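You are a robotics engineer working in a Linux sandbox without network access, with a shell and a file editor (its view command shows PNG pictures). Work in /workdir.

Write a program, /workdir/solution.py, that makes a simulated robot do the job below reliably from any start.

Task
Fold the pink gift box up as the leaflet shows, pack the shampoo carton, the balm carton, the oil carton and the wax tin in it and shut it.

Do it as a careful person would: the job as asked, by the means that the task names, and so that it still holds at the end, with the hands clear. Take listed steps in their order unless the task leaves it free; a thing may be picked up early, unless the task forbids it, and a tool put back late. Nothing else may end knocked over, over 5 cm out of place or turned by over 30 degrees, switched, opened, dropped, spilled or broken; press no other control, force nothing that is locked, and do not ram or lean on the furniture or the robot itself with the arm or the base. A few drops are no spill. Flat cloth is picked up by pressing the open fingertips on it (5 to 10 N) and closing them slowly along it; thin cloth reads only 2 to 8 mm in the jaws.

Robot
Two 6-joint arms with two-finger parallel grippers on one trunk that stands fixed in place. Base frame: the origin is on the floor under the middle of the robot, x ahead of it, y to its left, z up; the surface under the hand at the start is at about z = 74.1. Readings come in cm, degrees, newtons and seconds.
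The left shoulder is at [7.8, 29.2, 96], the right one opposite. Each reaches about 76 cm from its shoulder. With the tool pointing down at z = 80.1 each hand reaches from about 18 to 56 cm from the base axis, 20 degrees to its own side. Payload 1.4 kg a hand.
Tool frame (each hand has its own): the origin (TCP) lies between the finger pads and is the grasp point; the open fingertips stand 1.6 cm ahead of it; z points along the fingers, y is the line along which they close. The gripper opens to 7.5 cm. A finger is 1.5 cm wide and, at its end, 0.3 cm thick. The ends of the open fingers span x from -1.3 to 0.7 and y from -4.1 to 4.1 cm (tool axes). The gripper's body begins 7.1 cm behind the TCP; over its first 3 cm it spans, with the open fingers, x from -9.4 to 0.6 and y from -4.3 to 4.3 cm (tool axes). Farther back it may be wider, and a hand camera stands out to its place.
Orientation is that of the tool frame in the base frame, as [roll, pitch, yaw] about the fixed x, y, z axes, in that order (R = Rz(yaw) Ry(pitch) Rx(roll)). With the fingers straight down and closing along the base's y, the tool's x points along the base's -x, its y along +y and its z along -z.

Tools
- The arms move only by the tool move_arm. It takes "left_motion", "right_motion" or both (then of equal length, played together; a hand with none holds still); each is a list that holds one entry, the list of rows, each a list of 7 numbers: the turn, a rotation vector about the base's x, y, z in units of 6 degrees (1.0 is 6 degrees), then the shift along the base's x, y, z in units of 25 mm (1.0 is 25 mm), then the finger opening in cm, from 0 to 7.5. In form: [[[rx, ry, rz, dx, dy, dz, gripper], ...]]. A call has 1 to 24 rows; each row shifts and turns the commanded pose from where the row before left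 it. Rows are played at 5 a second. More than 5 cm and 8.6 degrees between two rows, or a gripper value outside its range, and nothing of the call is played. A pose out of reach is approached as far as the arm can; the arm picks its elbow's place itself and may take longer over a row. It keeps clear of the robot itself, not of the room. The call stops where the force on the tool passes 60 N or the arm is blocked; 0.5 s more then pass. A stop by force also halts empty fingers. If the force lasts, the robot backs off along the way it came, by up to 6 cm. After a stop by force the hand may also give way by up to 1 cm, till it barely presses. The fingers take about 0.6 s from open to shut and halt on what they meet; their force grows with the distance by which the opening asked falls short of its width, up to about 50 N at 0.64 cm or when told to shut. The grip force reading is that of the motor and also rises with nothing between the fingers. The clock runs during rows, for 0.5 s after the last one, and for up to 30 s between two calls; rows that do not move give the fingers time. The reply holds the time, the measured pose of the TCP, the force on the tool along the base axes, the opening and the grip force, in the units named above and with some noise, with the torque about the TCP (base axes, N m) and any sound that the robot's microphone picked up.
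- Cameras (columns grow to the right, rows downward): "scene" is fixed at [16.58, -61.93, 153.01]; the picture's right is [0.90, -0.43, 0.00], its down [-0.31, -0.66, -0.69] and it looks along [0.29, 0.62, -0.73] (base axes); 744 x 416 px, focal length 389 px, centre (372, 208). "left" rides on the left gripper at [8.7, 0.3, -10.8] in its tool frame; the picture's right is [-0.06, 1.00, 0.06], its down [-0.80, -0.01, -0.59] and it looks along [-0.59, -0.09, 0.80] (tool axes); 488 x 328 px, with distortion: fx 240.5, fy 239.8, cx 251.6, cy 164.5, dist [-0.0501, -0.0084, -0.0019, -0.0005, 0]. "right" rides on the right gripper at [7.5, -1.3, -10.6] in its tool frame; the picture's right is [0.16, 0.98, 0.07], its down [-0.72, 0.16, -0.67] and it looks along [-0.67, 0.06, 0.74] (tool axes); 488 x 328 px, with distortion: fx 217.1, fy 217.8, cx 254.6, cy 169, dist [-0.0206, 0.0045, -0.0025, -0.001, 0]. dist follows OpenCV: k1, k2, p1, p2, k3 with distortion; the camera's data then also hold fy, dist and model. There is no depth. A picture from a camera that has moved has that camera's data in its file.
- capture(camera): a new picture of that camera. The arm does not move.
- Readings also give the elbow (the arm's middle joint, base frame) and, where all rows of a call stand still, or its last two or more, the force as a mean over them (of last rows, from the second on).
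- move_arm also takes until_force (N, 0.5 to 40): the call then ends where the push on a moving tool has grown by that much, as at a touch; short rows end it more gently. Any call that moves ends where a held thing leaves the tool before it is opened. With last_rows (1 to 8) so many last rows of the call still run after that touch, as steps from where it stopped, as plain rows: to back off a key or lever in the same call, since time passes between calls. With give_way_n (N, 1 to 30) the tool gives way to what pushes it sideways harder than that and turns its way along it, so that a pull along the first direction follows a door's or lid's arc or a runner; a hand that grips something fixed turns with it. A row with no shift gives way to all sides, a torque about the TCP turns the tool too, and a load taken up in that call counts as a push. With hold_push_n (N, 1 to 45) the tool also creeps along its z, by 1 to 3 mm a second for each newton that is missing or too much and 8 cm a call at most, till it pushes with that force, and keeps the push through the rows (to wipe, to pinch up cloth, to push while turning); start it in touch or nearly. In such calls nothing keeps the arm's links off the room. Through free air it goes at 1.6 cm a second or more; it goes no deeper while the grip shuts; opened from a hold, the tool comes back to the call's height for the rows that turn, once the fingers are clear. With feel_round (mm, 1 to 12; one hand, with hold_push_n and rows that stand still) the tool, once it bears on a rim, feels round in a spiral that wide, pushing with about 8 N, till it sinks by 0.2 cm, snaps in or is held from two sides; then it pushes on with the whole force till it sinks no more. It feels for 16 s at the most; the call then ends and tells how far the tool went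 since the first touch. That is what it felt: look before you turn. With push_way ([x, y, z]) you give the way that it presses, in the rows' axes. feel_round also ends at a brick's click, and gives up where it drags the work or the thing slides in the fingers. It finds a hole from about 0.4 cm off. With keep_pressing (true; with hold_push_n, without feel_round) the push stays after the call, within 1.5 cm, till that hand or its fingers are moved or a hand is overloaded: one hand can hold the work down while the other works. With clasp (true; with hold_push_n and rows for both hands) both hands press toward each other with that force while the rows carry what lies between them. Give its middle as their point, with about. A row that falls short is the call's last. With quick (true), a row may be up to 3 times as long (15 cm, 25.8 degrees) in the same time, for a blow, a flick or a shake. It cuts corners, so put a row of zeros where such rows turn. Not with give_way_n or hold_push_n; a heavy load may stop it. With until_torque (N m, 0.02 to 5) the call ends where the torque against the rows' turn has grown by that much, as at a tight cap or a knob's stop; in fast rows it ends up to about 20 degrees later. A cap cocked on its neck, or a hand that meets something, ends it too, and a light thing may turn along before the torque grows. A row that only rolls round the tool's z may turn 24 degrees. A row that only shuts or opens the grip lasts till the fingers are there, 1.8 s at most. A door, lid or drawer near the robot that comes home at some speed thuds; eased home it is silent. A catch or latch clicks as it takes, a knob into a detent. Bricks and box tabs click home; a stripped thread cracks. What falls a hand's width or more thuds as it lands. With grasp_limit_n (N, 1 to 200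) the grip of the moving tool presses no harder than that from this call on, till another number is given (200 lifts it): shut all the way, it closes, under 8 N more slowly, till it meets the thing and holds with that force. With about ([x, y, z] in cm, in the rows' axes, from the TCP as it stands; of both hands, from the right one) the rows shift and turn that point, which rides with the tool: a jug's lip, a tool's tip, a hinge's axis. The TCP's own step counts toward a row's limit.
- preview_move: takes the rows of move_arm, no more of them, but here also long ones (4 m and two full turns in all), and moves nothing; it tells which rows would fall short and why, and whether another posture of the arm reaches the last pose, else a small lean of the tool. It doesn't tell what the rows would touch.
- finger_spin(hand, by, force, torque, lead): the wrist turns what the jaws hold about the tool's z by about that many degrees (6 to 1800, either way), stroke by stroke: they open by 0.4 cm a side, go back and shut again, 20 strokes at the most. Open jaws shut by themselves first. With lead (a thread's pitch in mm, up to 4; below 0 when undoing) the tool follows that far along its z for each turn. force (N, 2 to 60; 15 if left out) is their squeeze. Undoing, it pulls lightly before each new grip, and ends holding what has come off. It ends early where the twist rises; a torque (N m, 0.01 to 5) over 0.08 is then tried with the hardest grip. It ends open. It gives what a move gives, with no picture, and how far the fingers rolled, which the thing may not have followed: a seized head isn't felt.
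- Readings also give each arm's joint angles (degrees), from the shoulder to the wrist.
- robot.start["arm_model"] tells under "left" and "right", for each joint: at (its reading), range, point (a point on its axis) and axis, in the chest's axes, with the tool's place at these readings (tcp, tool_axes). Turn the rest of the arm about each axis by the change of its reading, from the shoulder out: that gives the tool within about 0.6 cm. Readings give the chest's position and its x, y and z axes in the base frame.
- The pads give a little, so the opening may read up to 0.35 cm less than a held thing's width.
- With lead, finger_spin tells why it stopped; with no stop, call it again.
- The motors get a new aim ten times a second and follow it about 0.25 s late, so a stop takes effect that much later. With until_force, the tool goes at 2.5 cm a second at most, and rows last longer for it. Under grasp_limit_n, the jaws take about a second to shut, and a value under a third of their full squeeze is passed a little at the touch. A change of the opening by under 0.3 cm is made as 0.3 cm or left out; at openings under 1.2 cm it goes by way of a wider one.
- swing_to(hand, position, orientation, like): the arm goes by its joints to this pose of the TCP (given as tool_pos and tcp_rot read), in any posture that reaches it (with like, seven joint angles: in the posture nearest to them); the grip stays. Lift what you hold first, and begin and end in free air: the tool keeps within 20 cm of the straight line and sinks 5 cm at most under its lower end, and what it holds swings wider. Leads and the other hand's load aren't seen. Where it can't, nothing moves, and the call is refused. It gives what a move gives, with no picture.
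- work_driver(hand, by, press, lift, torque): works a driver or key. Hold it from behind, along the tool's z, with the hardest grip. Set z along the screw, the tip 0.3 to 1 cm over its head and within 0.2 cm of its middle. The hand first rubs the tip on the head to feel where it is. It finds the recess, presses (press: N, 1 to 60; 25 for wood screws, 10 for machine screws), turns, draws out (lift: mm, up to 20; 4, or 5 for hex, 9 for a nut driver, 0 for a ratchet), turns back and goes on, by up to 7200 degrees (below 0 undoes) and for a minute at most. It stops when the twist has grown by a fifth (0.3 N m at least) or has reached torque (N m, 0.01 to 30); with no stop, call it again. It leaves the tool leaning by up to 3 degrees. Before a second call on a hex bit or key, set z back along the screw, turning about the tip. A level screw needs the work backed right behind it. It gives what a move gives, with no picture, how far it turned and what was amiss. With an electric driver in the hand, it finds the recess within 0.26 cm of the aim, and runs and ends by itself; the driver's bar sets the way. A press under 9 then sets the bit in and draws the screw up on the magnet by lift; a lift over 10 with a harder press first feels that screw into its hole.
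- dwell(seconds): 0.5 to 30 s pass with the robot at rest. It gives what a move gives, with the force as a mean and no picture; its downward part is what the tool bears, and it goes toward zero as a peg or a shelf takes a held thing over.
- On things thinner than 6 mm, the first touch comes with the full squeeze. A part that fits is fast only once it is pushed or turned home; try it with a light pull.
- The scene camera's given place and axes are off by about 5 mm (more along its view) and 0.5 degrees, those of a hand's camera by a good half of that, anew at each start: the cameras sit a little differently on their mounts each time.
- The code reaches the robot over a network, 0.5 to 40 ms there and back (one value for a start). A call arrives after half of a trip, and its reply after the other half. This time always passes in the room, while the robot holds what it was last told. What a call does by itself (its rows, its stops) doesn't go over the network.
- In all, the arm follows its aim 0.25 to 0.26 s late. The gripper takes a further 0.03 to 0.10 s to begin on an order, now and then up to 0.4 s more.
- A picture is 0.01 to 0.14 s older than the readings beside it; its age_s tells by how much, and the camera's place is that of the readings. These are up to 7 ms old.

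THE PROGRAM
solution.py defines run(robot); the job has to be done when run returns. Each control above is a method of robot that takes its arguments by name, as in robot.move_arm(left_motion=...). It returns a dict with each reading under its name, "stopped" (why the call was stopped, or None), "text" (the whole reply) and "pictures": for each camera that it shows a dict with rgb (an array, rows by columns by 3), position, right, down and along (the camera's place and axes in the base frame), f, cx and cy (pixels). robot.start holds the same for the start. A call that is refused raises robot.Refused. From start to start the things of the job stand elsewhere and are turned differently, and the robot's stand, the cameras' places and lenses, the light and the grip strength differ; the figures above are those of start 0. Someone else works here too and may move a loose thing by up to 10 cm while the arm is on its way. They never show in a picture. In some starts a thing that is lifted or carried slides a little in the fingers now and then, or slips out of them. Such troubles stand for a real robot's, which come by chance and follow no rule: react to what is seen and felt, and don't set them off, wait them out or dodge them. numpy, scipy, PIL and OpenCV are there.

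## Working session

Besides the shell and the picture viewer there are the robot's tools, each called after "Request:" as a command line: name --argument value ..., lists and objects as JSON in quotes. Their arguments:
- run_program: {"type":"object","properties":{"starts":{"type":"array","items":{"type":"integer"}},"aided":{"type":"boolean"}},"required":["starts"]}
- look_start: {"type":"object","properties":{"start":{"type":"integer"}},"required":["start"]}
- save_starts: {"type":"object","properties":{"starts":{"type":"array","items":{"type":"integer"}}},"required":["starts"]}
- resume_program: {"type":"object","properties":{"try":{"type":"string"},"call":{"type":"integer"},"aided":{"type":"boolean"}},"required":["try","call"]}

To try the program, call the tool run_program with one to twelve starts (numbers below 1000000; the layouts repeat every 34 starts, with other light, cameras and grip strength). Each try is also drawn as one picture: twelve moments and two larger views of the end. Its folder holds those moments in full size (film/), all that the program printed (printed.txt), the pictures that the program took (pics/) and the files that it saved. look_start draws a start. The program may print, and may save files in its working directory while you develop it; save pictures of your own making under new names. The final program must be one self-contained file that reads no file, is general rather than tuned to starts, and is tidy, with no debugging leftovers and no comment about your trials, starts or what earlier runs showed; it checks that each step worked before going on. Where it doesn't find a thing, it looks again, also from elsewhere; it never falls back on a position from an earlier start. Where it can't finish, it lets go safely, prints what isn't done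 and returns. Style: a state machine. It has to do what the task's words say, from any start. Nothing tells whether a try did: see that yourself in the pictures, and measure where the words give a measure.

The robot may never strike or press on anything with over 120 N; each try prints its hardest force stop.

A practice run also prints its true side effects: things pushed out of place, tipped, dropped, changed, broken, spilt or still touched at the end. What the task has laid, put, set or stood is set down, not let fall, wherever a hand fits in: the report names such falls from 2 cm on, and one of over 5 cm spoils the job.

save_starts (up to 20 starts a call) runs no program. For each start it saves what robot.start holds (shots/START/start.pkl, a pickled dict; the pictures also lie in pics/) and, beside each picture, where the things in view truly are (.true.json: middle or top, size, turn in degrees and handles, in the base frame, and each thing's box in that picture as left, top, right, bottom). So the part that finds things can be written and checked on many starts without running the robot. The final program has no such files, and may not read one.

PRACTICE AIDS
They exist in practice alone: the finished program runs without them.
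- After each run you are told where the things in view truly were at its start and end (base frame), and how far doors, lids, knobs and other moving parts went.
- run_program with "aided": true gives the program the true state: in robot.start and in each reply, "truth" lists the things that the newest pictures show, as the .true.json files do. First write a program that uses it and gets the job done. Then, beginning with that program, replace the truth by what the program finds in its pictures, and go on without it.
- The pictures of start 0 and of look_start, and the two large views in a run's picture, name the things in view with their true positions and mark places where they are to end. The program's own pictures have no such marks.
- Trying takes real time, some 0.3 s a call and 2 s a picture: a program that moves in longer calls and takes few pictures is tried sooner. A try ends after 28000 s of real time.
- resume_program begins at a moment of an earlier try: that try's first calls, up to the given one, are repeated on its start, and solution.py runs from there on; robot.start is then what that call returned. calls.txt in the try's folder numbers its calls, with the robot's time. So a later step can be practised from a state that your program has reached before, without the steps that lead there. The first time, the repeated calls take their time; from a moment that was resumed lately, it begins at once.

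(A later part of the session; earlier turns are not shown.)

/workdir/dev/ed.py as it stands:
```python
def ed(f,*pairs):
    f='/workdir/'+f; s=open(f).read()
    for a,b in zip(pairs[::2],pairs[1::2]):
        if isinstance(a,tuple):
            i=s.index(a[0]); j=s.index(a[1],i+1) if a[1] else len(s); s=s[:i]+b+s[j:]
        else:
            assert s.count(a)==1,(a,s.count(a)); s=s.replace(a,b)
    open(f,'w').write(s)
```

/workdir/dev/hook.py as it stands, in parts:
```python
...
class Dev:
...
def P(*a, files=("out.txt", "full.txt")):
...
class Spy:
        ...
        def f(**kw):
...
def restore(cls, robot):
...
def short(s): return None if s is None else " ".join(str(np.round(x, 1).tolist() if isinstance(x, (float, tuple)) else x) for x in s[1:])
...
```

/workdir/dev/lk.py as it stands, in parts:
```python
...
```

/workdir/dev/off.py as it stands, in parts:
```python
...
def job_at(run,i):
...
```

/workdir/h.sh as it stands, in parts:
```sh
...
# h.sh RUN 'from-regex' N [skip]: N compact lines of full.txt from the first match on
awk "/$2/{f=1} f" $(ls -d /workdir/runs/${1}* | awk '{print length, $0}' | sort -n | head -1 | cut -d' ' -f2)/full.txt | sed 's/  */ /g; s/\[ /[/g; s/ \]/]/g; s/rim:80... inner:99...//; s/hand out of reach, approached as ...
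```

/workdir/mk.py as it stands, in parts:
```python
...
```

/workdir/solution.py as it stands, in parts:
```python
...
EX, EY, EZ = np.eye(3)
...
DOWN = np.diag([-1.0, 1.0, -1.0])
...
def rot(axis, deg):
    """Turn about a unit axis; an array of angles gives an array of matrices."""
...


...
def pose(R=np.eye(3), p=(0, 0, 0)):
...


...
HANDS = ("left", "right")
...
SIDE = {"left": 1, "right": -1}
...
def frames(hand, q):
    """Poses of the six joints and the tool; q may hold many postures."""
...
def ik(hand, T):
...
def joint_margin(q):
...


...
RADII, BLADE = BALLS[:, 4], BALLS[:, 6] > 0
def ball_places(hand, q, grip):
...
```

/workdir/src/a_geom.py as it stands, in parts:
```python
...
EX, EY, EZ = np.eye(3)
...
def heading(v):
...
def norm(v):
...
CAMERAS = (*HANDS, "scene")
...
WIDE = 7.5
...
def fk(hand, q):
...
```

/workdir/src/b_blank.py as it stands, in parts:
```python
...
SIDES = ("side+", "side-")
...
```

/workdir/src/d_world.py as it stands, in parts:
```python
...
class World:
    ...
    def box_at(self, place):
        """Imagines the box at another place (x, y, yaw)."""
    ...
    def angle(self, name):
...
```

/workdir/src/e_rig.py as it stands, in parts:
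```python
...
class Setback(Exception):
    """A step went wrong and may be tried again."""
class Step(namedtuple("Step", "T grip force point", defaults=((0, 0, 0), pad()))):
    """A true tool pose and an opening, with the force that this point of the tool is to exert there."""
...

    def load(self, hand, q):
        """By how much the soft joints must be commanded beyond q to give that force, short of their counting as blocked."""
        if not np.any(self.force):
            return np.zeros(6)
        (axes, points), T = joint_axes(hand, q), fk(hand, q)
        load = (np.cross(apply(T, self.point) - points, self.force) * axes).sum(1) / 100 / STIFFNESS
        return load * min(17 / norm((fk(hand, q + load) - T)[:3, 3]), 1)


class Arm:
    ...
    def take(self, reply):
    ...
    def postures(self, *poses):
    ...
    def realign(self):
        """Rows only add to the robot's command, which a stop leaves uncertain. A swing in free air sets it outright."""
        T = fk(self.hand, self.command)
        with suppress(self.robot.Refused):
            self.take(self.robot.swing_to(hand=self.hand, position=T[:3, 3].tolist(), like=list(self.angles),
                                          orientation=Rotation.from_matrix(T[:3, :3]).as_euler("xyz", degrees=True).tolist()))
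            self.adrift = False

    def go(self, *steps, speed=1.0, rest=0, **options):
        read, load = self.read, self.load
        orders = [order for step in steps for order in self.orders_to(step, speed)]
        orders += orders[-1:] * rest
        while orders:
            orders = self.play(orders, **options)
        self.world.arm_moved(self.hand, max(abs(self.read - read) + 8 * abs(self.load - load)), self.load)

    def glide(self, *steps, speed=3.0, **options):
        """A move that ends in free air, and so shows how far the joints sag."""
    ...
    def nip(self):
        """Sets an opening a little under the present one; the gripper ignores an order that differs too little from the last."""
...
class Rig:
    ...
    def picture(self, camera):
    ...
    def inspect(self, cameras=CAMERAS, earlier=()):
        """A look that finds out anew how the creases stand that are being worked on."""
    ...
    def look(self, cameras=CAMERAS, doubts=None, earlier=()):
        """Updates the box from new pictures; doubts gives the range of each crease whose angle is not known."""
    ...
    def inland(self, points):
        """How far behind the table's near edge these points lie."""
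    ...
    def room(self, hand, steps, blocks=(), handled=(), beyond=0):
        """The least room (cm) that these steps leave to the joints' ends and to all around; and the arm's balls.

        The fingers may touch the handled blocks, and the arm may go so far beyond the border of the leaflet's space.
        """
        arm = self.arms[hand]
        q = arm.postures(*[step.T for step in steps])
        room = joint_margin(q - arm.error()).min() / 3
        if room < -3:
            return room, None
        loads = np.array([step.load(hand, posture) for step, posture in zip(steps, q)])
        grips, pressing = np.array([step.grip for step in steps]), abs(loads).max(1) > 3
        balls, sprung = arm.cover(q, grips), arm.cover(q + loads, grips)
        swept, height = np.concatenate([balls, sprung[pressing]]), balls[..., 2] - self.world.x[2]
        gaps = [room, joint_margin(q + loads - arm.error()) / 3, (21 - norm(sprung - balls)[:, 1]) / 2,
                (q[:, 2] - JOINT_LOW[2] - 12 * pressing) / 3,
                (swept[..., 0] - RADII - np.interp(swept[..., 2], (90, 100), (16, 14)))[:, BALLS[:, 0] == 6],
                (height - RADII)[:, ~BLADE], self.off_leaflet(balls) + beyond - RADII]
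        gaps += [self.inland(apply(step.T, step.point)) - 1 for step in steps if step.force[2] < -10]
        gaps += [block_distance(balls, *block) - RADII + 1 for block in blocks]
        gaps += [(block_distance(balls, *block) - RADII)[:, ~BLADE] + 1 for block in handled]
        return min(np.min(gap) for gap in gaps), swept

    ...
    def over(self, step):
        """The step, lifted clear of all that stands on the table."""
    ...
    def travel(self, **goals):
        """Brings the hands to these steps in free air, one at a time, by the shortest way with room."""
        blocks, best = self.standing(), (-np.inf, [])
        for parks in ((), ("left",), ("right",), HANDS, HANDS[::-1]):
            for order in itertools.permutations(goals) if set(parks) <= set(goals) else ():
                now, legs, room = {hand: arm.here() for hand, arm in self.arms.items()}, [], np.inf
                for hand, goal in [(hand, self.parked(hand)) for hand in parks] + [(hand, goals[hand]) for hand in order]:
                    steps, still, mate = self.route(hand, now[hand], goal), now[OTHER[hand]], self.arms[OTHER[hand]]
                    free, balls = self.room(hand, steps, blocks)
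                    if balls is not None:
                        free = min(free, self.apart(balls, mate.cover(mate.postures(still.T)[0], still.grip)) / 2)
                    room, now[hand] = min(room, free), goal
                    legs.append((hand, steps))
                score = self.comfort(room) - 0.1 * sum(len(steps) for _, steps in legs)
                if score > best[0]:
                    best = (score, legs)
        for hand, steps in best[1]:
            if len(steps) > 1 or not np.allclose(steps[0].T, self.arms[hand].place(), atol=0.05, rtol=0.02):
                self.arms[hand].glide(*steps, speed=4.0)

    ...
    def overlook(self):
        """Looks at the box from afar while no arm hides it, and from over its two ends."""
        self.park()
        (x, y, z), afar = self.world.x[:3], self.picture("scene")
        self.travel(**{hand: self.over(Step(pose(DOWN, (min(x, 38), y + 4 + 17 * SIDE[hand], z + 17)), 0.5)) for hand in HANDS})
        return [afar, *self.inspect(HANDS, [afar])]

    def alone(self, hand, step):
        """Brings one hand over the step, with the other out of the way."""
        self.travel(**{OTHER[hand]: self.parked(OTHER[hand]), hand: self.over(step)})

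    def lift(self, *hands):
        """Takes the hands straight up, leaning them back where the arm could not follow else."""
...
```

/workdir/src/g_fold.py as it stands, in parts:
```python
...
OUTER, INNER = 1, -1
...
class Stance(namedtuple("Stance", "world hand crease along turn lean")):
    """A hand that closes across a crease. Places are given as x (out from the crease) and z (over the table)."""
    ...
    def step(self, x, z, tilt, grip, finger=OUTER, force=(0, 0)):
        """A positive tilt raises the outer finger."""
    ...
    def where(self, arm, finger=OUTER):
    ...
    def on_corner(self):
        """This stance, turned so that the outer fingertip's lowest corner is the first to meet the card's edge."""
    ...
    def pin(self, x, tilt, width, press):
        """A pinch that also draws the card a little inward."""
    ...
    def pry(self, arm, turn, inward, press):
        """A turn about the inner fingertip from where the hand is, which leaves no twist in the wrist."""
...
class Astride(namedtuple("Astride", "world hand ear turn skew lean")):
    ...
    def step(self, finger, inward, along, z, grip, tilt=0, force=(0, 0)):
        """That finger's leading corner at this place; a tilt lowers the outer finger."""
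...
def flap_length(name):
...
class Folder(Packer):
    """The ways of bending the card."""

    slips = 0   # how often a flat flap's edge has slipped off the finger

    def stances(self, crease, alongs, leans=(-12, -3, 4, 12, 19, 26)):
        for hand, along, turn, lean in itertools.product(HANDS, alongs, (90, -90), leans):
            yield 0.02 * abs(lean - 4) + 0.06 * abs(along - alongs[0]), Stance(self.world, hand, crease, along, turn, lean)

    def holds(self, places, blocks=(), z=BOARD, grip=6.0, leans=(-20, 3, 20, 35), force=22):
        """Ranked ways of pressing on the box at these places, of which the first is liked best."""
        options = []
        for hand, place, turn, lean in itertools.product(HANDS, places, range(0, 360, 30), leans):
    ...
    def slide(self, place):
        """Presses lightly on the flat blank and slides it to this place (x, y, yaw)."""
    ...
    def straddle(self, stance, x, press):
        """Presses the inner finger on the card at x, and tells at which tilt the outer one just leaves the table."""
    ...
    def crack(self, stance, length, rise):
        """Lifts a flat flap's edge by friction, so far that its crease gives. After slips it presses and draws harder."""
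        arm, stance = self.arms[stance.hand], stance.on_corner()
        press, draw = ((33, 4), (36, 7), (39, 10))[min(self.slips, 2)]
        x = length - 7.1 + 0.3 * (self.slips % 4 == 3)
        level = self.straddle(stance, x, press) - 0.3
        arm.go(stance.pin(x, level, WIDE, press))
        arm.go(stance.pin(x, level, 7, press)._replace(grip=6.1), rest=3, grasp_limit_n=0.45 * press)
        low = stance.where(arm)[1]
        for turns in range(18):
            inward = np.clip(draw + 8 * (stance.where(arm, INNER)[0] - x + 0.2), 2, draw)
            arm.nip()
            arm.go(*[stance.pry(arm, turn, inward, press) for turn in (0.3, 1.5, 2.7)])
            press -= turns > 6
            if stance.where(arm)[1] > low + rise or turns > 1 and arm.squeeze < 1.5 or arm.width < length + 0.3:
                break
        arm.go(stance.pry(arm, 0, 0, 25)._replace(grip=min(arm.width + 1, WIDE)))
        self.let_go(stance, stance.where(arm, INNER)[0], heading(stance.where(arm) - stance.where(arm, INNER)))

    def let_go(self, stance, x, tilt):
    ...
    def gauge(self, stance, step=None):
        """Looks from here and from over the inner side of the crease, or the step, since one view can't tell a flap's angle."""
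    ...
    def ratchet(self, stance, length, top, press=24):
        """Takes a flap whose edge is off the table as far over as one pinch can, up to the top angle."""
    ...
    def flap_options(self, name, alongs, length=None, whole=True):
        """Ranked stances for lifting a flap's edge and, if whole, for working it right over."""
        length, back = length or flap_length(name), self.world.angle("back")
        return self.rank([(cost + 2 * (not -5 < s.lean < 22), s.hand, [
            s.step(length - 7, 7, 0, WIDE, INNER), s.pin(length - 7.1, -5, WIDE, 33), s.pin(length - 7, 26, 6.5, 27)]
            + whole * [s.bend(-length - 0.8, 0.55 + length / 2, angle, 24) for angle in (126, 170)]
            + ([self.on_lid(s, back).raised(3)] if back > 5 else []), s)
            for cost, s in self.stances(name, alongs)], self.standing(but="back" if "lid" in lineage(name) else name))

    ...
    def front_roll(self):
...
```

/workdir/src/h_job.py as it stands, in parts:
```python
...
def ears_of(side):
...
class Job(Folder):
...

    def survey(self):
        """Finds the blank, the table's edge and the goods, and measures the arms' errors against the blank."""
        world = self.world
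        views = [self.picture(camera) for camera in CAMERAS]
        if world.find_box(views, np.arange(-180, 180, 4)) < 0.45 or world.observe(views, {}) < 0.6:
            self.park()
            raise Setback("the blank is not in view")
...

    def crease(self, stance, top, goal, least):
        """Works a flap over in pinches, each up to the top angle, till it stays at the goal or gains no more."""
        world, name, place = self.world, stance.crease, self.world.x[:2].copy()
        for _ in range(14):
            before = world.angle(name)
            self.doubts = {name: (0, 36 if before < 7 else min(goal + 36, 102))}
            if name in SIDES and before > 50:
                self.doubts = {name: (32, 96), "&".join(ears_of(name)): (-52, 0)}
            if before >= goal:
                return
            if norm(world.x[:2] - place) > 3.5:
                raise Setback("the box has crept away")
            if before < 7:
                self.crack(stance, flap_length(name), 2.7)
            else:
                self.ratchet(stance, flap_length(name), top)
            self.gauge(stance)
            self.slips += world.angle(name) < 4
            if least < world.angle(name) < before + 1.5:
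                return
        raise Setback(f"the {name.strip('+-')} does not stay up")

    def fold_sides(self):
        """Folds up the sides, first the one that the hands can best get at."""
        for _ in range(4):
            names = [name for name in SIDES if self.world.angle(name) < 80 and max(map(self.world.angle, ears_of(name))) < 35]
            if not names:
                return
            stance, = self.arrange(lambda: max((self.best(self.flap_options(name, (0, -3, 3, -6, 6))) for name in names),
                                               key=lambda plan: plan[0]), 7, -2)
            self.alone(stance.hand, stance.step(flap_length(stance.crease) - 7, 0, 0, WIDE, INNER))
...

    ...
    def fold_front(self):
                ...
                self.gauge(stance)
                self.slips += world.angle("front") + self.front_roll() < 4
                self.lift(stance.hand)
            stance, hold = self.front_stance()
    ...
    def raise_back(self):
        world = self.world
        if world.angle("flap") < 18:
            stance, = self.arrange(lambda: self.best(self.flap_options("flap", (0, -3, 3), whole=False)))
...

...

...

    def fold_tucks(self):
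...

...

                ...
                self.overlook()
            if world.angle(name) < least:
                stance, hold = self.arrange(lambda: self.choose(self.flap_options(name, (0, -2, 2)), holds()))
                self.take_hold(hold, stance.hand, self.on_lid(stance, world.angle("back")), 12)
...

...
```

Request:
resume_program --try "108_start6" --call 659 --aided true

```text
start 6: the program ran to its end; ended at 892 s after 166 calls; force stops 0; side effects: care box hangs over the edge; picture: runs/112_start6/film.png
truly, at the start (base frame, cm): pink gift box middle [50.7, 5.0, 74.1], turned 0.0 degrees; shampoo carton middle [42.9, 43.4, 75.0], turned 44.0 degrees; pink gift box inside top [50.7, 5.2, 74.3], turned 0.0 degrees; balm carton middle [38.0, -36.3, 75.1], turned -124.0 degrees; oil carton middle [59.1, -35.0, 75.1], turned 164.0 degrees; wax tin middle [32.5, -5.3, 75.1], turned -33.0 degrees; pink gift box left back ear middle [39.2, 15.5, 74.1], turned to 0.0 degrees (shut 90.0, open 0.0); pink gift box left side middle [39.2, 5.0, 74.1], turned to 0.0 degrees (shut 90.0, open 0.0); pink gift box left lid wing middle [40.2, 25.8, 74.1], turned to 0.0 degrees (shut 90.0, open 0.0); pink gift box back wall middle [50.7, 15.6, 74.1], turned to -0.0 degrees (shut 90.0, open 0.0); pink gift box left front ear middle [39.2, -5.7, 74.1], turned to -0.0 degrees (shut 90.0, open 0.0); pink gift box lid middle [50.7, 25.6, 74.1], turned to 0.0 degrees (shut 90.0, open 0.0); pink gift box inner wall middle [50.7, -10.8, 74.1], turned to 0.0 degrees (shut 90.0, open 0.0); pink gift box front wall middle [50.7, -5.5, 74.1], turned to -0.0 degrees (shut 90.0, open 0.0); pink gift box wall top middle [50.7, -8.2, 74.1], turned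 to -0.0 degrees (shut 90.0, open 0.0); pink gift box lid flap middle [50.6, 35.1, 74.1], turned to 0.0 degrees (shut 90.0, open 0.0)
truly, at the end (base frame, cm): pink gift box middle [31.6, 2.9, 74.1], turned -26.0 degrees; shampoo carton middle [42.9, 43.4, 75.0], turned 44.0 degrees; pink gift box inside top [31.7, 3.1, 74.3], turned -26.0 degrees; balm carton middle [38.0, -36.3, 75.1], turned -124.0 degrees; wax tin middle [35.3, -24.2, 75.1], turned -129.0 degrees; pink gift box right front ear middle [37.2, -11.8, 74.3], turned to 0.5 degrees (shut 90.0, open 0.0); pink gift box right side middle [42.0, -2.2, 74.2], turned to 3.2 degrees (shut 90.0, open 0.0); pink gift box front wall middle [27.0, -6.5, 74.1], turned to 0.0 degrees (shut 90.0, open 0.0); pink gift box wall top middle [25.8, -8.9, 74.1], turned to -0.0 degrees (shut 90.0, open 0.0); pink gift box right back ear middle [46.6, 7.2, 74.2], turned to 0.1 degrees (shut 90.0, open 0.0); pink gift box inner wall middle [24.6, -11.3, 74.1], turned to -0.0 degrees (shut 90.0, open 0.0); pink gift box back wall middle [36.3, 12.4, 74.1], turned to 0.0 degrees (shut 90.0, open 0.0); pink gift box left lid wing middle [31.5, 26.3, 74.1], turned to 0.0 degrees (shut 90.0, open 0.0); pink gift box lid flap middle [45.0, 29.9, 74.1], turned to 0.0 degrees (shut 90.0, open 0.0); pink gift box left front ear middle [17.1, -1.9, 75.7], turned to -1.0 degrees (shut 90.0, open 0.0); pink gift box left side middle [21.9, 7.7, 75.8], turned to 44.9 degrees (shut 90.0, open 0.0)
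truly, parts that move: pink gift box left back ear turns from 90 (shut) to 0 (open) degrees: 0 at the start, 0 to 0.2 on the way, 0.2 at the end; pink gift box left side turns from 90 (shut) to 0 (open) degrees: 0 at the start, 0 to 44.9 on the way, 44.9 at the end; pink gift box left lid wing turns from 90 (shut) to 0 (open) degrees: 0 at the start, 0 to 0 on the way, 0 at the end; pink gift box back wall turns from 90 (shut) to 0 (open) degrees: -0 at the start, -0 to -0 on the way, 0 at the end; pink gift box left front ear turns from 90 (shut) to 0 (open) degrees: -0 at the start, -1.2 to -0 on the way, -1 at the end; pink gift box lid turns from 90 (shut) to 0 (open) degrees: 0 at the start, 0 to 0 on the way, -0 at the end; pink gift box inner wall turns from 90 (shut) to 0 (open) degrees: 0 at the start, 0 to 0 on the way, -0 at the end; pink gift box front wall turns from 90 (shut) to 0 (open) degrees: -0 at the start, -0 to -0 on the way, 0 at the end
```

```bash
cd /workdir && grep -v "^  [lr] \|look#" $(ls -d runs/* | tail -1)/full.txt | sed 's/  */ /g; s/np.float64//g' | cut -c1-500
```

```text
 slide [ 38. -3. -21.]
 realign right [ 0.1 0.6 -1.1 0.5 0.1 0.4] [ 0.1 0.2 -0.2 0.2 0. 0.3] False
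 realign left [-0.3 -1.1 1.8 -1.1 -0.2 -0.2] [-0. -0.4 0.2 -0.3 -0. -0.1] False
 press left [0.0, 6.0, 0.3] 60 3 2.0 8
[((3.2), 'right side+ -3 90 12'), ((3.3), 'right side+ -6 90 4'), ((3.4), 'right side+ -6 90 12'), ((2.2), 'right side+ 0 90 19'), ((2.3), 'right side+ -3 90 19'), ((2.5), 'right side+ -6 90 19'), ((2.1), 'right side+ 0 90 26'), ((2.1), 'right side+ -3 90 26'), ((2.1), 'right side+ 3 90 26'), ((2.1), 'right side+ -6 90 26'), ((-0.1), 'right side+ 6 90 26'), ((-1.0), 'right side+ 3 90 19')]
TRY right side+ -6 85 19 39 10 25 0.5 4(6.0/16,0.9) 7(5.7/16,1.2) 10(5.3/14,1.6) 12(5.1/13,1.8) 13(4.7/12,2.1) -> 0.1
TRY right side+ -6 85 19 39 18 25 0.5 -0(5.8/1,-1.0) 2(5.6/18,-1.0) 5(5.2/17,-0.6) 1(4.8/0,-2.0) -> 0.9
TRY right side+ -6 85 19 46 16 30 0.6 1(5.8/7,-1.0) 4(5.5/19,-0.7) 6(5.3/18,-0.5) 8(4.9/16,-0.2) -> 0.0
TRY right side+ 0 85 19 39 10 17.5 0.3 4(7.0/17,-0.1) 8(7.0/15,-0.1) 11(7.0/14,-0.1) 14(6.9/12,-0.1) 0(6.2/0,-0.1) -> 0.2
TRY right side+ -6 85 4 39 10 17.5 0.3 3(7.0/14,-0.2) 6(7.0/13,-0.2) 10(6.9/12,-0.2) 12(6.9/16,-0.1) 14(6.9/15,-0.1) 16(6.9/13,-0.1) 1(6.5/0,-0.1) -> 1.0
TRY right side+ -6 85 4 39 16 25 0.5 0(5.8/1,-1.2) 3(5.5/17,-1.1) 4(5.3/19,-0.9) 6(5.0/19,-0.6) 6(4.6/7,-0.8) -> 3.2
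END call 825 t=892 s-=45 fe-=-1 s+=3 box=31.6,2.9,-26,t0
```

```bash
cd /workdir && python3 - <<'E'
exec(open('dev/ed.py').read())
ed('src/e_rig.py',('        T = fk(self.hand, self.command)\n        with suppress','    def go(self'),'''        T = fk(self.hand, self.aim)
        with suppress(self.robot.Refused):
            self.take(self.robot.swing_to(hand=self.hand, position=T[:3, 3].tolist(), like=list(self.angles),
                                          orientation=Rotation.from_matrix(T[:3, :3]).as_euler("xyz", degrees=True).tolist()))
            self.command, self.sag, self.adrift = self.aim, np.zeros(6), False

''','''                self.arms[hand].glide(*steps, speed=4.0)''','''                self.arms[hand].adrift |= abs(self.arms[hand].sag).max() > 0.8
                self.arms[hand].glide(*steps, speed=4.0)''')
E
cat > dev/x3.py <<'E'
def crack(self, stance, length, rise, press, draw, squeeze, turns_, speed=1.0, fade=0):
    arm, stance = self.arms[stance.hand], stance.on_corner()
    x = length - 7.1; a0 = Dev.ang["side+"]
    level = self.straddle(stance, x, press) - 0.3
    arm.go(stance.pin(x, level, WIDE, press))
    arm.go(stance.pin(x, level, 7, press)._replace(grip=6.1), rest=3, grasp_limit_n=squeeze)
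    arm.go(stance.pry(arm, 0, draw, press))
    low = stance.where(arm)[1]; log = []
    for turns in range(18):
        inward = np.clip(draw + 8 * (stance.where(arm, INNER)[0] - x + 0.2), 2, draw)
        arm.nip()
        arm.go(*[stance.pry(arm, t, inward, press) for t in turns_], speed=speed)
        log.append("%.0f(%.1f/%.0f,%.1f,%.0f)" % (Dev.ang["side+"], arm.width, arm.squeeze, stance.where(arm, INNER)[0] - x, arm.force[2]))
        if stance.where(arm)[1] > low + rise or arm.squeeze < 1.5 or arm.width < length + 0.3 or Dev.ang["side+"] > 17 + a0: break
    arm.go(stance.pry(arm, 0, 0, 25)._replace(grip=min(arm.width + 1, WIDE)))
    self.let_go(stance, stance.where(arm, INNER)[0], heading(stance.where(arm) - stance.where(arm, INNER)))
    P("TRY", short(stance), press, draw, squeeze, turns_, *log, "->", Dev.ang["side+"])
def main(robot):
    Dev.cheat = False; Dev.verbose = 0
    job = restore(Job, robot); job.doubts = {"side+": (0, 36)}
    s = Stance(job.world, "right", "side+", -6, 90, 19)
    job.alone(s.hand, s.step(-2.3, 0, 0, WIDE, INNER)); job.look()
    for lean, along, a in ((22, -6, (39, 10, 17.5, (6,), 2)), (22, -6, (39, 10, 17.5, (6, 12), 2)), (22, -6, (46, 10, 17.5, (0.3, 1.5, 2.7))), (22, -6, (48, 13, 20, (6,), 2)), (22, -6, (39, 10, 17.5, (6, 12, 18), 2))):
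        t = s._replace(lean=lean, along=along)
        try: crack(job, t, 4.72, 2.7, *a)
        except Setback as e: P(e); job.lift("right")
        job.gauge(t)
E
./mk.py x3 108_start6 58 SIDES
```

```text
108_start6 call 659
```

Request:
resume_program --try "108_start6" --call 659 --aided true

```text
start 6: the program ran to its end; ended at 838 s after 124 calls; force stops 0; side effects: none; picture: runs/113_start6/film.png
truly, at the start (base frame, cm): pink gift box middle [50.7, 5.0, 74.1], turned 0.0 degrees; shampoo carton middle [42.9, 43.4, 75.0], turned 44.0 degrees; pink gift box inside top [50.7, 5.2, 74.3], turned 0.0 degrees; balm carton middle [38.0, -36.3, 75.1], turned -124.0 degrees; oil carton middle [59.1, -35.0, 75.1], turned 164.0 degrees; wax tin middle [32.5, -5.3, 75.1], turned -33.0 degrees; pink gift box left back ear middle [39.2, 15.5, 74.1], turned to 0.0 degrees (shut 90.0, open 0.0); pink gift box left side middle [39.2, 5.0, 74.1], turned to 0.0 degrees (shut 90.0, open 0.0); pink gift box left lid wing middle [40.2, 25.8, 74.1], turned to 0.0 degrees (shut 90.0, open 0.0); pink gift box back wall middle [50.7, 15.6, 74.1], turned to -0.0 degrees (shut 90.0, open 0.0); pink gift box left front ear middle [39.2, -5.7, 74.1], turned to -0.0 degrees (shut 90.0, open 0.0); pink gift box lid middle [50.7, 25.6, 74.1], turned to 0.0 degrees (shut 90.0, open 0.0); pink gift box inner wall middle [50.7, -10.8, 74.1], turned to 0.0 degrees (shut 90.0, open 0.0); pink gift box front wall middle [50.7, -5.5, 74.1], turned to -0.0 degrees (shut 90.0, open 0.0); pink gift box wall top middle [50.7, -8.2, 74.1], turned to -0.0 degrees (shut 90.0, open 0.0); pink gift box lid flap middle [50.6, 35.1, 74.1], turned to 0.0 degrees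 (shut 90.0, open 0.0)
truly, at the end (base frame, cm): pink gift box middle [45.5, 3.2, 74.1], turned -21.0 degrees; shampoo carton middle [42.9, 43.4, 75.0], turned 44.0 degrees; pink gift box inside top [45.6, 3.4, 74.3], turned -21.0 degrees; balm carton middle [38.0, -36.3, 75.1], turned -124.0 degrees; wax tin middle [35.3, -24.2, 75.1], turned -129.0 degrees; pink gift box right front ear middle [52.4, -10.9, 74.1], turned to 0.5 degrees (shut 90.0, open 0.0); pink gift box right side middle [56.3, -0.9, 74.1], turned to 0.0 degrees (shut 90.0, open 0.0); pink gift box front wall middle [41.7, -6.6, 74.1], turned to 0.0 degrees (shut 90.0, open 0.0); pink gift box wall top middle [40.8, -9.1, 74.1], turned to -0.0 degrees (shut 90.0, open 0.0); pink gift box inner wall middle [39.8, -11.6, 74.1], turned to -0.0 degrees (shut 90.0, open 0.0); pink gift box right back ear middle [60.0, 8.9, 74.1], turned to 0.1 degrees (shut 90.0, open 0.0); pink gift box back wall middle [49.3, 13.1, 74.1], turned to -0.0 degrees (shut 90.0, open 0.0); pink gift box left front ear middle [31.5, -2.9, 75.7], turned to -1.2 degrees (shut 90.0, open 0.0); pink gift box left side middle [35.4, 7.1, 75.8], turned to 44.5 degrees (shut 90.0, open 0.0); leaflet middle [77.9, -3.5, 87.2], turned -96.0 degrees; pink gift box left lid wing middle [43.2, 26.4, 74.1], turned to 0.0 degrees (shut 90.0, open 0.0)
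truly, parts that move: pink gift box left back ear turns from 90 (shut) to 0 (open) degrees: 0 at the start, 0 to 0.2 on the way, 0.2 at the end; pink gift box left side turns from 90 (shut) to 0 (open) degrees: 0 at the start, 0 to 44.5 on the way, 44.5 at the end; pink gift box left lid wing turns from 90 (shut) to 0 (open) degrees: 0 at the start, 0 to 0 on the way, 0 at the end; pink gift box back wall turns from 90 (shut) to 0 (open) degrees: -0 at the start, -0 to -0 on the way, -0 at the end; pink gift box left front ear turns from 90 (shut) to 0 (open) degrees: -0 at the start, -1.2 to -0 on the way, -1.2 at the end; pink gift box lid turns from 90 (shut) to 0 (open) degrees: 0 at the start, 0 to 0 on the way, -0 at the end; pink gift box inner wall turns from 90 (shut) to 0 (open) degrees: 0 at the start, 0 to 0 on the way, -0 at the end; pink gift box front wall turns from 90 (shut) to 0 (open) degrees: -0 at the start, -0 to -0 on the way, 0 at the end
```

```bash
cd /workdir && grep -v "^  [lr] \|look#" $(ls -d runs/* | tail -1)/full.txt | sed 's/  */ /g; s/np.float64//g' | cut -c1-500
```

```text
 realign left [-0.5 0.4 -0.1 -0.2 -0.4 -0.1] [-0.1 0.1 0. -0. -0.1 -0. ] False
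 realign right [-0.2 0.1 -0.3 0.1 -0. 0.1] [-0. 0.5 -0.1 0.1 -0.1 0.2] False
TRY right side+ -6 85 22 39 10 17.5 (6,) 8(7.0/14,-0.2,28) 0(6.3/0,-0.2,27) -> 0.0
TRY right side+ -6 85 22 39 10 17.5 (6, 12) 0(6.5/0,-0.3,26) -> 0.1
TRY right side+ -6 85 22 46 10 17.5 (0.3, 1.5, 2.7) 3(6.9/14,-0.2,31) 6(6.9/14,-0.2,30) 9(6.8/13,-0.2,29) 12(6.7/12,-0.1,27) 0(6.4/0,-0.1,27) -> 0.0
TRY right side+ -6 85 22 48 13 20 (6,) 8(6.0/13,0.7,28) 12(5.7/11,0.8,27) 0(5.1/0,1.0,26) -> 0.1
TRY right side+ -6 85 22 39 10 17.5 (6, 12, 18) -0(6.5/0,-0.1,25) -> 0.0
END call 783 t=838 s-=44 fe-=-1 box=45.5,3.2,-21,t0
```

```bash
cd /workdir && python3 - <<'E'
exec(open('/workdir/dev/off.py').read())
job=job_at('108_start6',58); w=job.world
np.set_printoptions(precision=0,suppress=True,linewidth=200)
for place in ([45.5,3,-21],[41,0,-15],[41,-8,-15],[38,-8,-15]):
  with w.box_at(np.array(place,float)):
    print(place, job.inland(w.x[:3]).round())
    for name in SIDES:
      out=[]
      for r,c,h,b,s in job.flap_options(name,(0,-3,3,-6,6),whole=False):
        st=s.pin(-2.4,8,7,50); q=job.arms[h].postures(st.T)[0]
        ld=st.load(h,q); l1=s.pin(-2.4,8,7,1).load(h,q)
        out.append((round(norm(ld)/norm(l1)),h[0],s.along,s.turn,s.lean,round(float(r),1)))
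      print('  ',name,sorted(out)[::-1][:5],'| best',out[:1])
E
```

```text
[45.5, 3, -21] 19.0
   side+ [(30, 'r', -6, 90, 26, 2.1)] | best [(30, 'r', -6, 90, 26, 2.1)]
   side- [(50, 'r', 6, -90, 12, 5.0), (50, 'r', 6, -90, 4, 3.6), (50, 'r', 3, -90, 12, 4.5), (50, 'l', 6, 90, 26, 3.0), (50, 'l', 6, 90, 19, 2.8)] | best [(50, 'l', 0, -90, 4, 3.6)]
[41, 0, -15] 15.0
   side+ [(39, 'r', -6, 90, 12, 2.7), (36, 'r', -6, 90, 19, 2.2), (34, 'r', -3, 90, 19, 2.2), (33, 'r', -6, 90, 26, 2.1), (32, 'r', -3, 90, 26, 2.1)] | best [(39, 'r', -6, 90, 12, 2.7)]
   side- [(50, 'r', 6, -90, 19, -0.6), (50, 'r', 6, -90, 12, 0.9), (50, 'r', 6, -90, 4, 2.5), (50, 'r', 6, -90, -3, 3.3), (50, 'r', 6, -90, -12, 1.0)] | best [(50, 'r', 0, -90, 4, 4.1)]
[41, -8, -15] 15.0
   side+ [(48, 'r', -6, 90, -3, 1.5), (46, 'r', -6, 90, 4, 3.8), (44, 'r', -3, 90, 4, -0.1), (42, 'r', -6, 90, 12, 2.9), (41, 'r', -3, 90, 12, 2.8)] | best [(46, 'r', -6, 90, 4, 3.8)]
   side- [(50, 'r', 6, -90, 12, 0.5), (50, 'r', 6, -90, 4, 2.3), (50, 'r', 6, -90, -3, 3.1), (50, 'r', 6, -90, -12, 3.6), (50, 'r', 3, -90, 19, -0.2)] | best [(50, 'r', 0, -90, 4, 3.8)]
[38, -8, -15] 12.0
   side+ [(50, 'r', -3, 90, -3, 3.9), (50, 'r', -6, 90, 4, 4.3), (50, 'r', -6, 90, -3, 4.7), (50, 'r', -6, 90, -12, 2.8), (48, 'r', -3, 90, 4, 4.2)] | best [(48, 'r', -3, 90, 4, 4.2)]
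   side- [(50, 'r', 6, -90, 4, -0.3), (50, 'r', 6, -90, -3, 0.6), (50, 'r', 6, -90, -12, 2.3), (50, 'r', 3, -90, 4, 0.4), (50, 'r', 3, -90, -3, 1.3)] | best [(50, 'r', -6, -90, -3, 3.5)]
```

```bash
cd /workdir && python3 - <<'E'
exec(open('dev/ed.py').read())
ed('dev/x3.py','    s = Stance(job.world, "right", "side+", -6, 90, 19)','    job.slide(np.array([38.5, -8, -21]))\n    s = Stance(job.world, "right", "side+", -6, 90, 4)',
('((22, -6, (39, 10, 17.5, (6,), 2))',':\n        t = '),'((4, -6, (48, 12, 21.6, (0.3, 1.5, 2.7))), (-3, -6, (48, 12, 21.6, (0.3, 1.5, 2.7))), (4, -6, (43, 10, 19.4, (0.3, 1.5, 2.7))))')
E
./mk.py x3 108_start6 58 SIDES
```

```text
108_start6 call 659
```

Request:
resume_program --try "108_start6" --call 659 --aided true

```text
start 6: the program ran to its end; ended at 824 s after 97 calls; force stops 0; side effects: none; picture: runs/114_start6/film.png
truly, at the start (base frame, cm): pink gift box middle [50.7, 5.0, 74.1], turned 0.0 degrees; shampoo carton middle [42.9, 43.4, 75.0], turned 44.0 degrees; pink gift box inside top [50.7, 5.2, 74.3], turned 0.0 degrees; balm carton middle [38.0, -36.3, 75.1], turned -124.0 degrees; oil carton middle [59.1, -35.0, 75.1], turned 164.0 degrees; wax tin middle [32.5, -5.3, 75.1], turned -33.0 degrees; pink gift box left back ear middle [39.2, 15.5, 74.1], turned to 0.0 degrees (shut 90.0, open 0.0); pink gift box left side middle [39.2, 5.0, 74.1], turned to 0.0 degrees (shut 90.0, open 0.0); pink gift box left lid wing middle [40.2, 25.8, 74.1], turned to 0.0 degrees (shut 90.0, open 0.0); pink gift box back wall middle [50.7, 15.6, 74.1], turned to -0.0 degrees (shut 90.0, open 0.0); pink gift box left front ear middle [39.2, -5.7, 74.1], turned to -0.0 degrees (shut 90.0, open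 0.0); pink gift box lid middle [50.7, 25.6, 74.1], turned to 0.0 degrees (shut 90.0, open 0.0); pink gift box inner wall middle [50.7, -10.8, 74.1], turned to 0.0 degrees (shut 90.0, open 0.0); pink gift box front wall middle [50.7, -5.5, 74.1], turned to -0.0 degrees (shut 90.0, open 0.0); pink gift box wall top middle [50.7, -8.2, 74.1], turned to -0.0 degrees (shut 90.0, open 0.0); pink gift box lid flap middle [50.6, 35.1, 74.1], turned to 0.0 degrees (shut 90.0, open 0.0)
truly, at the end (base frame, cm): pink gift box middle [40.3, -5.2, 74.1], turned -20.0 degrees; shampoo carton middle [42.9, 43.4, 75.0], turned 44.0 degrees; pink gift box inside top [40.4, -5.0, 74.3], turned -20.0 degrees; balm carton middle [38.0, -36.3, 75.1], turned -124.0 degrees; wax tin middle [34.9, -25.1, 75.1], turned -128.0 degrees; pink gift box right front ear middle [47.5, -19.2, 74.4], turned to 0.5 degrees (shut 90.0, open 0.0); pink gift box right side middle [51.2, -9.1, 74.4], turned to 6.3 degrees (shut 90.0, open 0.0); pink gift box front wall middle [36.8, -15.1, 74.1], turned to 0.0 degrees (shut 90.0, open 0.0); pink gift box wall top middle [35.8, -17.6, 74.1], turned to -0.0 degrees (shut 90.0, open 0.0); pink gift box inner wall middle [34.9, -20.1, 74.1], turned to -0.0 degrees (shut 90.0, open 0.0); pink gift box right back ear middle [54.7, 0.8, 74.4], turned to 0.1 degrees (shut 90.0, open 0.0); pink gift box back wall middle [43.9, 4.7, 74.1], turned to -0.0 degrees (shut 90.0, open 0.0); pink gift box left front ear middle [26.5, -11.6, 75.7], turned to -1.2 degrees (shut 90.0, open 0.0); pink gift box left side middle [30.2, -1.5, 75.8], turned to 44.6 degrees (shut 90.0, open 0.0); pink gift box left lid wing middle [37.6, 18.0, 74.1], turned to 0.0 degrees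 (shut 90.0, open 0.0); pink gift box right lid wing middle [57.3, 10.8, 74.1], turned to 0.0 degrees (shut 90.0, open 0.0)
truly, parts that move: pink gift box left back ear turns from 90 (shut) to 0 (open) degrees: 0 at the start, 0 to 0.2 on the way, 0.2 at the end; pink gift box left side turns from 90 (shut) to 0 (open) degrees: 0 at the start, 0 to 44.6 on the way, 44.6 at the end; pink gift box left lid wing turns from 90 (shut) to 0 (open) degrees: 0 at the start, 0 to 0 on the way, 0 at the end; pink gift box back wall turns from 90 (shut) to 0 (open) degrees: -0 at the start, -0 to -0 on the way, -0 at the end; pink gift box left front ear turns from 90 (shut) to 0 (open) degrees: -0 at the start, -1.2 to -0 on the way, -1.2 at the end; pink gift box lid turns from 90 (shut) to 0 (open) degrees: 0 at the start, 0 to 0 on the way, -0 at the end; pink gift box inner wall turns from 90 (shut) to 0 (open) degrees: 0 at the start, 0 to 0 on the way, -0 at the end; pink gift box front wall turns from 90 (shut) to 0 (open) degrees: -0 at the start, -0 to -0 on the way, 0 at the end
```

```bash
cd /workdir && grep -v "^  [lr] \|look#" $(ls -d runs/* | tail -1)/full.txt | sed 's/  */ /g; s/np.float64//g' | cut -c1-500
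```

```text
 slide [ 38.5 -8. -21. ]
 realign right [-0.1 0.8 -1.3 0.7 -0.2 0. ] [ 0.2 0.4 -0.3 0.3 0.3 0.2] False
 realign left [-0.2 -0.7 1. -0.8 -0.2 -0.3] [ 0. -0.1 0.3 -0.2 0.2 -0. ] False
 press left [0.0, 6.0, 0.3] 60 3 2.0 8
TRY right side+ -6 85 4 48 12 21.6 (0.3, 1.5, 2.7) 3(7.0/17,-0.2,46) 6(7.0/18,-0.2,42) 9(7.0/18,-0.2,43) 12(7.0/16,-0.2,40) 15(6.9/17,-0.2,40) 18(6.8/16,-0.0,38) -> 1.8
TRY right side+ -6 95 -3 48 12 21.6 (0.3, 1.5, 2.7) 4(6.9/16,-0.2,46) 7(6.9/18,-0.2,42) 10(6.9/17,-0.1,44) 12(6.9/17,-0.1,42) 15(6.8/17,-0.1,42) 18(6.8/17,-0.1,39) 21(6.7/14,-0.1,41) -> 3.9
TRY right side+ -6 85 4 43 10 19.4 (0.3, 1.5, 2.7) 7(6.9/16,-0.1,44) 11(6.9/17,-0.1,43) 14(6.9/16,-0.1,42) 17(6.9/15,-0.1,40) 19(6.8/16,-0.1,38) 23(6.5/14,0.1,38) -> 6.3
END call 756 t=824 s-=45 fe-=-1 s+=6 box=40.3,-5.2,-20,t0
```

```bash
cd /workdir && ./mk.py && python3 - <<'E'
exec(open('solution.py').read())
import pickle,glob,json
np.set_printoptions(precision=0,suppress=True,linewidth=200)
C=[np.array(pickle.load(open(f'shots/{s}/start.pkl','rb'))['pictures']['scene']['position']) for s in range(34)]
pts=np.array([(42+x,-5+y,76) for x in range(-12,13,4) for y in range(-16,33,4)],float)
def hidden(P,R=DOWN):
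    B=[];Rr=[]
    for h in HANDS:
        q=ik(h,pose(rot(EZ,P[3]*SIDE[h])@DOWN,(P[0],P[1]*SIDE[h],74.5+P[2])))
        base,_,el=frames(h,q)[:3,:3,3]
        B+=[ball_places(h,q,3),np.linspace(base,el,7)]; Rr+=[RADII+0.7,[5]*7]
    B=np.vstack(B);Rr=np.concatenate(Rr); out=[]
    for c in C:
        u=pts-c; u/=np.linalg.norm(u,axis=1)[:,None]; v=B-c; t=u@v.T
        out.append(((np.sqrt((v**2).sum(1)-t**2)<Rr).any(1)).mean())
    return np.array(out)*100,joint_margin(q)
for P in ((32,36,19,0),(28,42,19,0),(24,46,19,0),(20,50,19,0),(24,52,19,0),(30,52,17,0),(34,48,17,0),(28,36,14,0),(24,40,14,0),(26,44,12,0),(26,14,24,0),(28,24,19,0)):
    o,m=hidden(P); print(P,round(m),round(o.mean()),np.sort(o)[-8:])
E
```

```text
(32, 36, 19, 0) 22 45 [68. 69. 71. 71. 77. 77. 80. 81.]
(28, 42, 19, 0) 23 35 [58. 59. 66. 74. 76. 77. 79. 87.]
(24, 46, 19, 0) 23 25 [49. 51. 54. 59. 67. 82. 89. 95.]
(20, 50, 19, 0) 23 16 [27. 34. 41. 42. 60. 64. 77. 92.]
(24, 52, 19, 0) 22 21 [48. 48. 49. 57. 65. 71. 95. 95.]
(30, 52, 17, 0) 24 26 [46. 64. 76. 77. 78. 79. 81. 88.]
(34, 48, 17, 0) 23 32 [54. 68. 68. 69. 70. 75. 82. 85.]
(28, 36, 14, 0) 35 36 [62. 65. 66. 67. 67. 78. 79. 84.]
(24, 40, 14, 0) 35 25 [46. 47. 52. 65. 70. 73. 75. 88.]
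(26, 44, 12, 0) 39 24 [48. 48. 54. 57. 67. 73. 82. 87.]
(26, 14, 24, 0) 11 22 [38. 41. 41. 42. 43. 45. 45. 46.]
(28, 24, 19, 0) 23 38 [55. 57. 59. 59. 59. 68. 69. 78.]
```

```bash
cd /workdir && python3 - <<'E'
exec(open('dev/ed.py').read())
ed('src/e_rig.py',('        """Looks at the box from afar','    def alone'),'''        """Looks at the box with the hands at the chest, where they hide least of it, and from over its two ends."""
        (x, y, z), views = self.world.x[:3], []
        for place in ((27, 0, z + 22), (min(x, 38), y + 4, z + 17)):
            self.travel(**{hand: self.over(Step(pose(DOWN, place + 16 * SIDE[hand] * EY), 0.5)) for hand in HANDS})
            views += [self.picture(camera) for camera in CAMERAS]
        self.inspect((), views)
        return views

''',
'''    def load(self, hand, q):
        """By how much the soft joints must be commanded beyond q to give that force, short of their counting as blocked."""''',
'''    def load(self, hand, q, most=17):
        """By how much the soft joints must be commanded beyond q to give that force; from most cm on they would count as blocked."""''',
'min(17 / norm(','min(most / norm(',
'''loads = np.array([step.load(hand, posture) for''','''loads = np.array([step.load(hand, posture, 21) for''',
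'(21 - norm(sprung - balls)[:, 1]) / 2','(21.5 - norm(sprung - balls)[:, 1]) / 2')
ed('src/g_fold.py','''    slips = 0   # how often a flat flap's edge has slipped off the finger
''','''    slips = 0   # how often a flat flap's edge has slipped off the finger of late

    def crack_forces(self):
        """How hard to press on the card and to draw it, to lift a flat flap's edge."""
        return ((33, 4), (38, 7), (43, 10), (48, 12))[min(self.slips, 3)]

    def count_slip(self, slipped):
        """After some slips the step is planned anew, for a posture that can press hard enough."""
        self.slips = self.slips + 1 if slipped else int(np.clip(self.slips - 1, 0, 3))
        if slipped and self.slips % 3 == 0:
            raise Setback("the card's edge slips off the finger")
''',
'''        press, draw = ((33, 4), (36, 7), (39, 10))[min(self.slips, 2)]
        x = length - 7.1 + 0.3 * (self.slips % 4 == 3)''','''        press, draw = self.crack_forces()
        x = length - 7.1 + 0.3 * (self.slips % 5 == 4)''',
'so far that its crease gives. After slips it presses and draws harder."""','so far that its crease gives."""',
's.pin(length - 7.1, -5, WIDE, 33), s.pin(length - 7, 26, 6.5, 27)]','s.pin(length - 7.1, -5, WIDE, press), s.pin(length - 7, 26, 6.5, press - 6)]',
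'''        length, back = length or flap_length(name), self.world.angle("back")''','''        length, back, press = length or flap_length(name), self.world.angle("back"), self.crack_forces()[0]''')
ed('src/h_job.py',('        world, name, place = self.world, stance.crease','    def fold_sides'),'''        world, name, place = self.world, stance.crease, self.world.x[:2].copy()
        if name in self.unsure:
            self.doubts = {name: (0, 102)}
            self.gauge(stance)
        self.unsure |= {name}
        for _ in range(14):
            before = world.angle(name)
            self.doubts = {name: (0, 36 if before < 7 else min(goal + 36, 102))}
            if name in SIDES and before > 50:
                self.doubts = {name: (32, 96), "&".join(ears_of(name)): (-52, 0)}
            if before >= goal:
                break
            if norm(world.x[:2] - place) > 3.5:
                raise Setback("the box has crept away")
            if before < 7:
                self.crack(stance, flap_length(name), 2.7)
                self.gauge(stance)
                self.count_slip(world.angle(name) < 4)
            else:
                self.ratchet(stance, flap_length(name), top)
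                self.gauge(stance)
            if least < world.angle(name) < before + 1.5:
                break
        if world.angle(name) < least:
            raise Setback(f"the {name.strip('+-')} does not stay up")
        self.unsure -= {name}

''','''    def survey(self):''','''    unsure = frozenset()   # the creases on which work was broken off

    def survey(self):''',
'''            names = [name for name in SIDES if self.world.angle(name) < 80 and max(map(self.world.angle, ears_of(name))) < 35]''',
'''            names = [name for name in SIDES if name in self.unsure
                     or self.world.angle(name) < 78 and max(map(self.world.angle, ears_of(name))) < 35]''',
'''                self.slips += world.angle("front") + self.front_roll() < 4
''','''                self.count_slip(world.angle("front") + self.front_roll() < 4)
''','''        if world.angle("flap") < 18:''','''        if world.angle("flap") < 18 or "flap" in self.unsure:''',
'''            if world.angle(name) < least:
                stance, hold''','''            if world.angle(name) < least or name in self.unsure:
                stance, hold''')
E
grep -n "SETBACK\|^==" runs/108_start25/full.txt | cut -c1-110 | sed -n '5,24p'; awk '/== shut/{n++} n==2' runs/108_start25/full.txt | sed 's/  */ /g; s/\[ /[/g; s/ \]/]/g; s/rim:80... inner:99...//' | head -30 | cut -c1-130
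```

```text
95:== fold_sides
239:== fold_ears
407:== fold_front
508:== raise_back
554:SETBACK the wax tin is not where it was confirm ['raise_back', 'arrange', 'clear_for']
556:== recover
570:== raise_back
592:SETBACK the back wall did not come up raise_back ['raise_back']
594:== recover
609:== raise_back
635:SETBACK the back wall did not come up raise_back ['raise_back']
637:== recover
652:== raise_back
679:== fold_tucks
897:== pack
1017:== shut
1080:SETBACK the lid does not stay shut shut ['shut']
1082:== recover
1097:== fold_tucks
1100:== pack
== shut
 l [-0.1 33.8 7.4] m [-0.1 0.3 -0.1] F [-2 -2 2] g0.3/0 
 r [-0.8 -12.3 8.1] m [0.1 0. -0.1] F [-3 0 0] g1.1/0 
 look#133 c1210 lrs 0.65 [-0.1 0.5 -0. -0.6] flap:90/32
 r [-0.2 -9.8 0.9] m [-0.2 -0.1 -0.1] F [1 0 -1] g0.2/0 
 r [-0.2 -9.8 0.9] m [-0.2 -0.1 -0.1] F [1 -1 0] g0.2/0 
 r [-0.1 -9.7 0.9] m [-0.1 0. -0.1] F [1 0 -1] g0.2/0 
 r [0.3 -8.8 0.3] m [0.3 -0. 0.1] F [2 3 -8] g0.2/0 
 raise_lid left back 0 -90 35 lid 28.2
 l [-0.2 24.3 11.8] m [-0.2 -0. -0.] F [1 0 1] g0.3/0 
 l [-0.2 24.2 12.1] m [-0.2 -0.1 -0.2] F [0 0 1] g0.3/0 
 l [0.1 24.2 12.4] m [0.1 -0.1 0.1] F [0 0 0] g0.3/0 
 l [0. 24.3 12.4] m [0. -0. 0.1] F [-1 1 -1] g0.3/0 
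 l [-0.2 24.4 10.9] m [-0.2 0.1 -0.9] F [0 0 0] g0.3/0 
 l [0.1 19.1 11.2] m [0.1 0.2 -0.1] F [0 -1 0] g0.3/0 
 l [0.2 14.5 3.] m [0.2 0.1 -0.1] F [1 -1 -1] g0.3/0 
 l [0.1 6.1 7.3] m [0.1 -0.8 0.4] F [1 -1 -2] g0.3/0 lid=60 back=78 box=37.8,-10.8,-13,t0
 look#134 c1225 lrs 0.74 [-0.1 0.8 -0. 0.1] lid:63/60 back:75/78 flap:90/32
SETBACK the back wall did not come up swing_lid ['shut', 'swing_lid']
 cpu 6
== recover
 l [0.7 6.5 7.4] m [0.2 -0.2 -0.1] F [0 -1 0] g0.3/0 
 r [-0.8 -8.6 0.7] m [-0.2 0.3 0.2] F [0 0 0] g0.2/0 back=80
 l [1.2 6.1 8.] m [0.5 -0.3 0.6] F [1 -1 -2] g3.8/0 box=38.1,-10.7,-14,t0
 r [-0.5 -7.7 1.5] m [0.3 0.9 0.8] F [0 -1 -1] g3.7/0 lid=66 back=90 box=38.7,-8.3,-14,t0
 l [1.6 6.2 10.9] m [0.3 0. -0.1] F [-2 0 0] g3.8/0 lid=59 back=76
 r [-0.2 -7.3 13.6] m [0.3 0.3 0.1] F [0 0 0] g3.7/0 
 l [-16.3 43.3 17.3] m [-0.1 -0.3 -0.1] F [0 1 0] g3.8/0 lid=52
 r [-0.1 -26.6 17.5] m [0.1 0.1 0.1] F [0 0 0] g3.7/0 
 look#135 c1236 lrs 0.70 [-0.2 0.4 -0. -0.2] lid:47/52 back:58/76 flap:90/32
```

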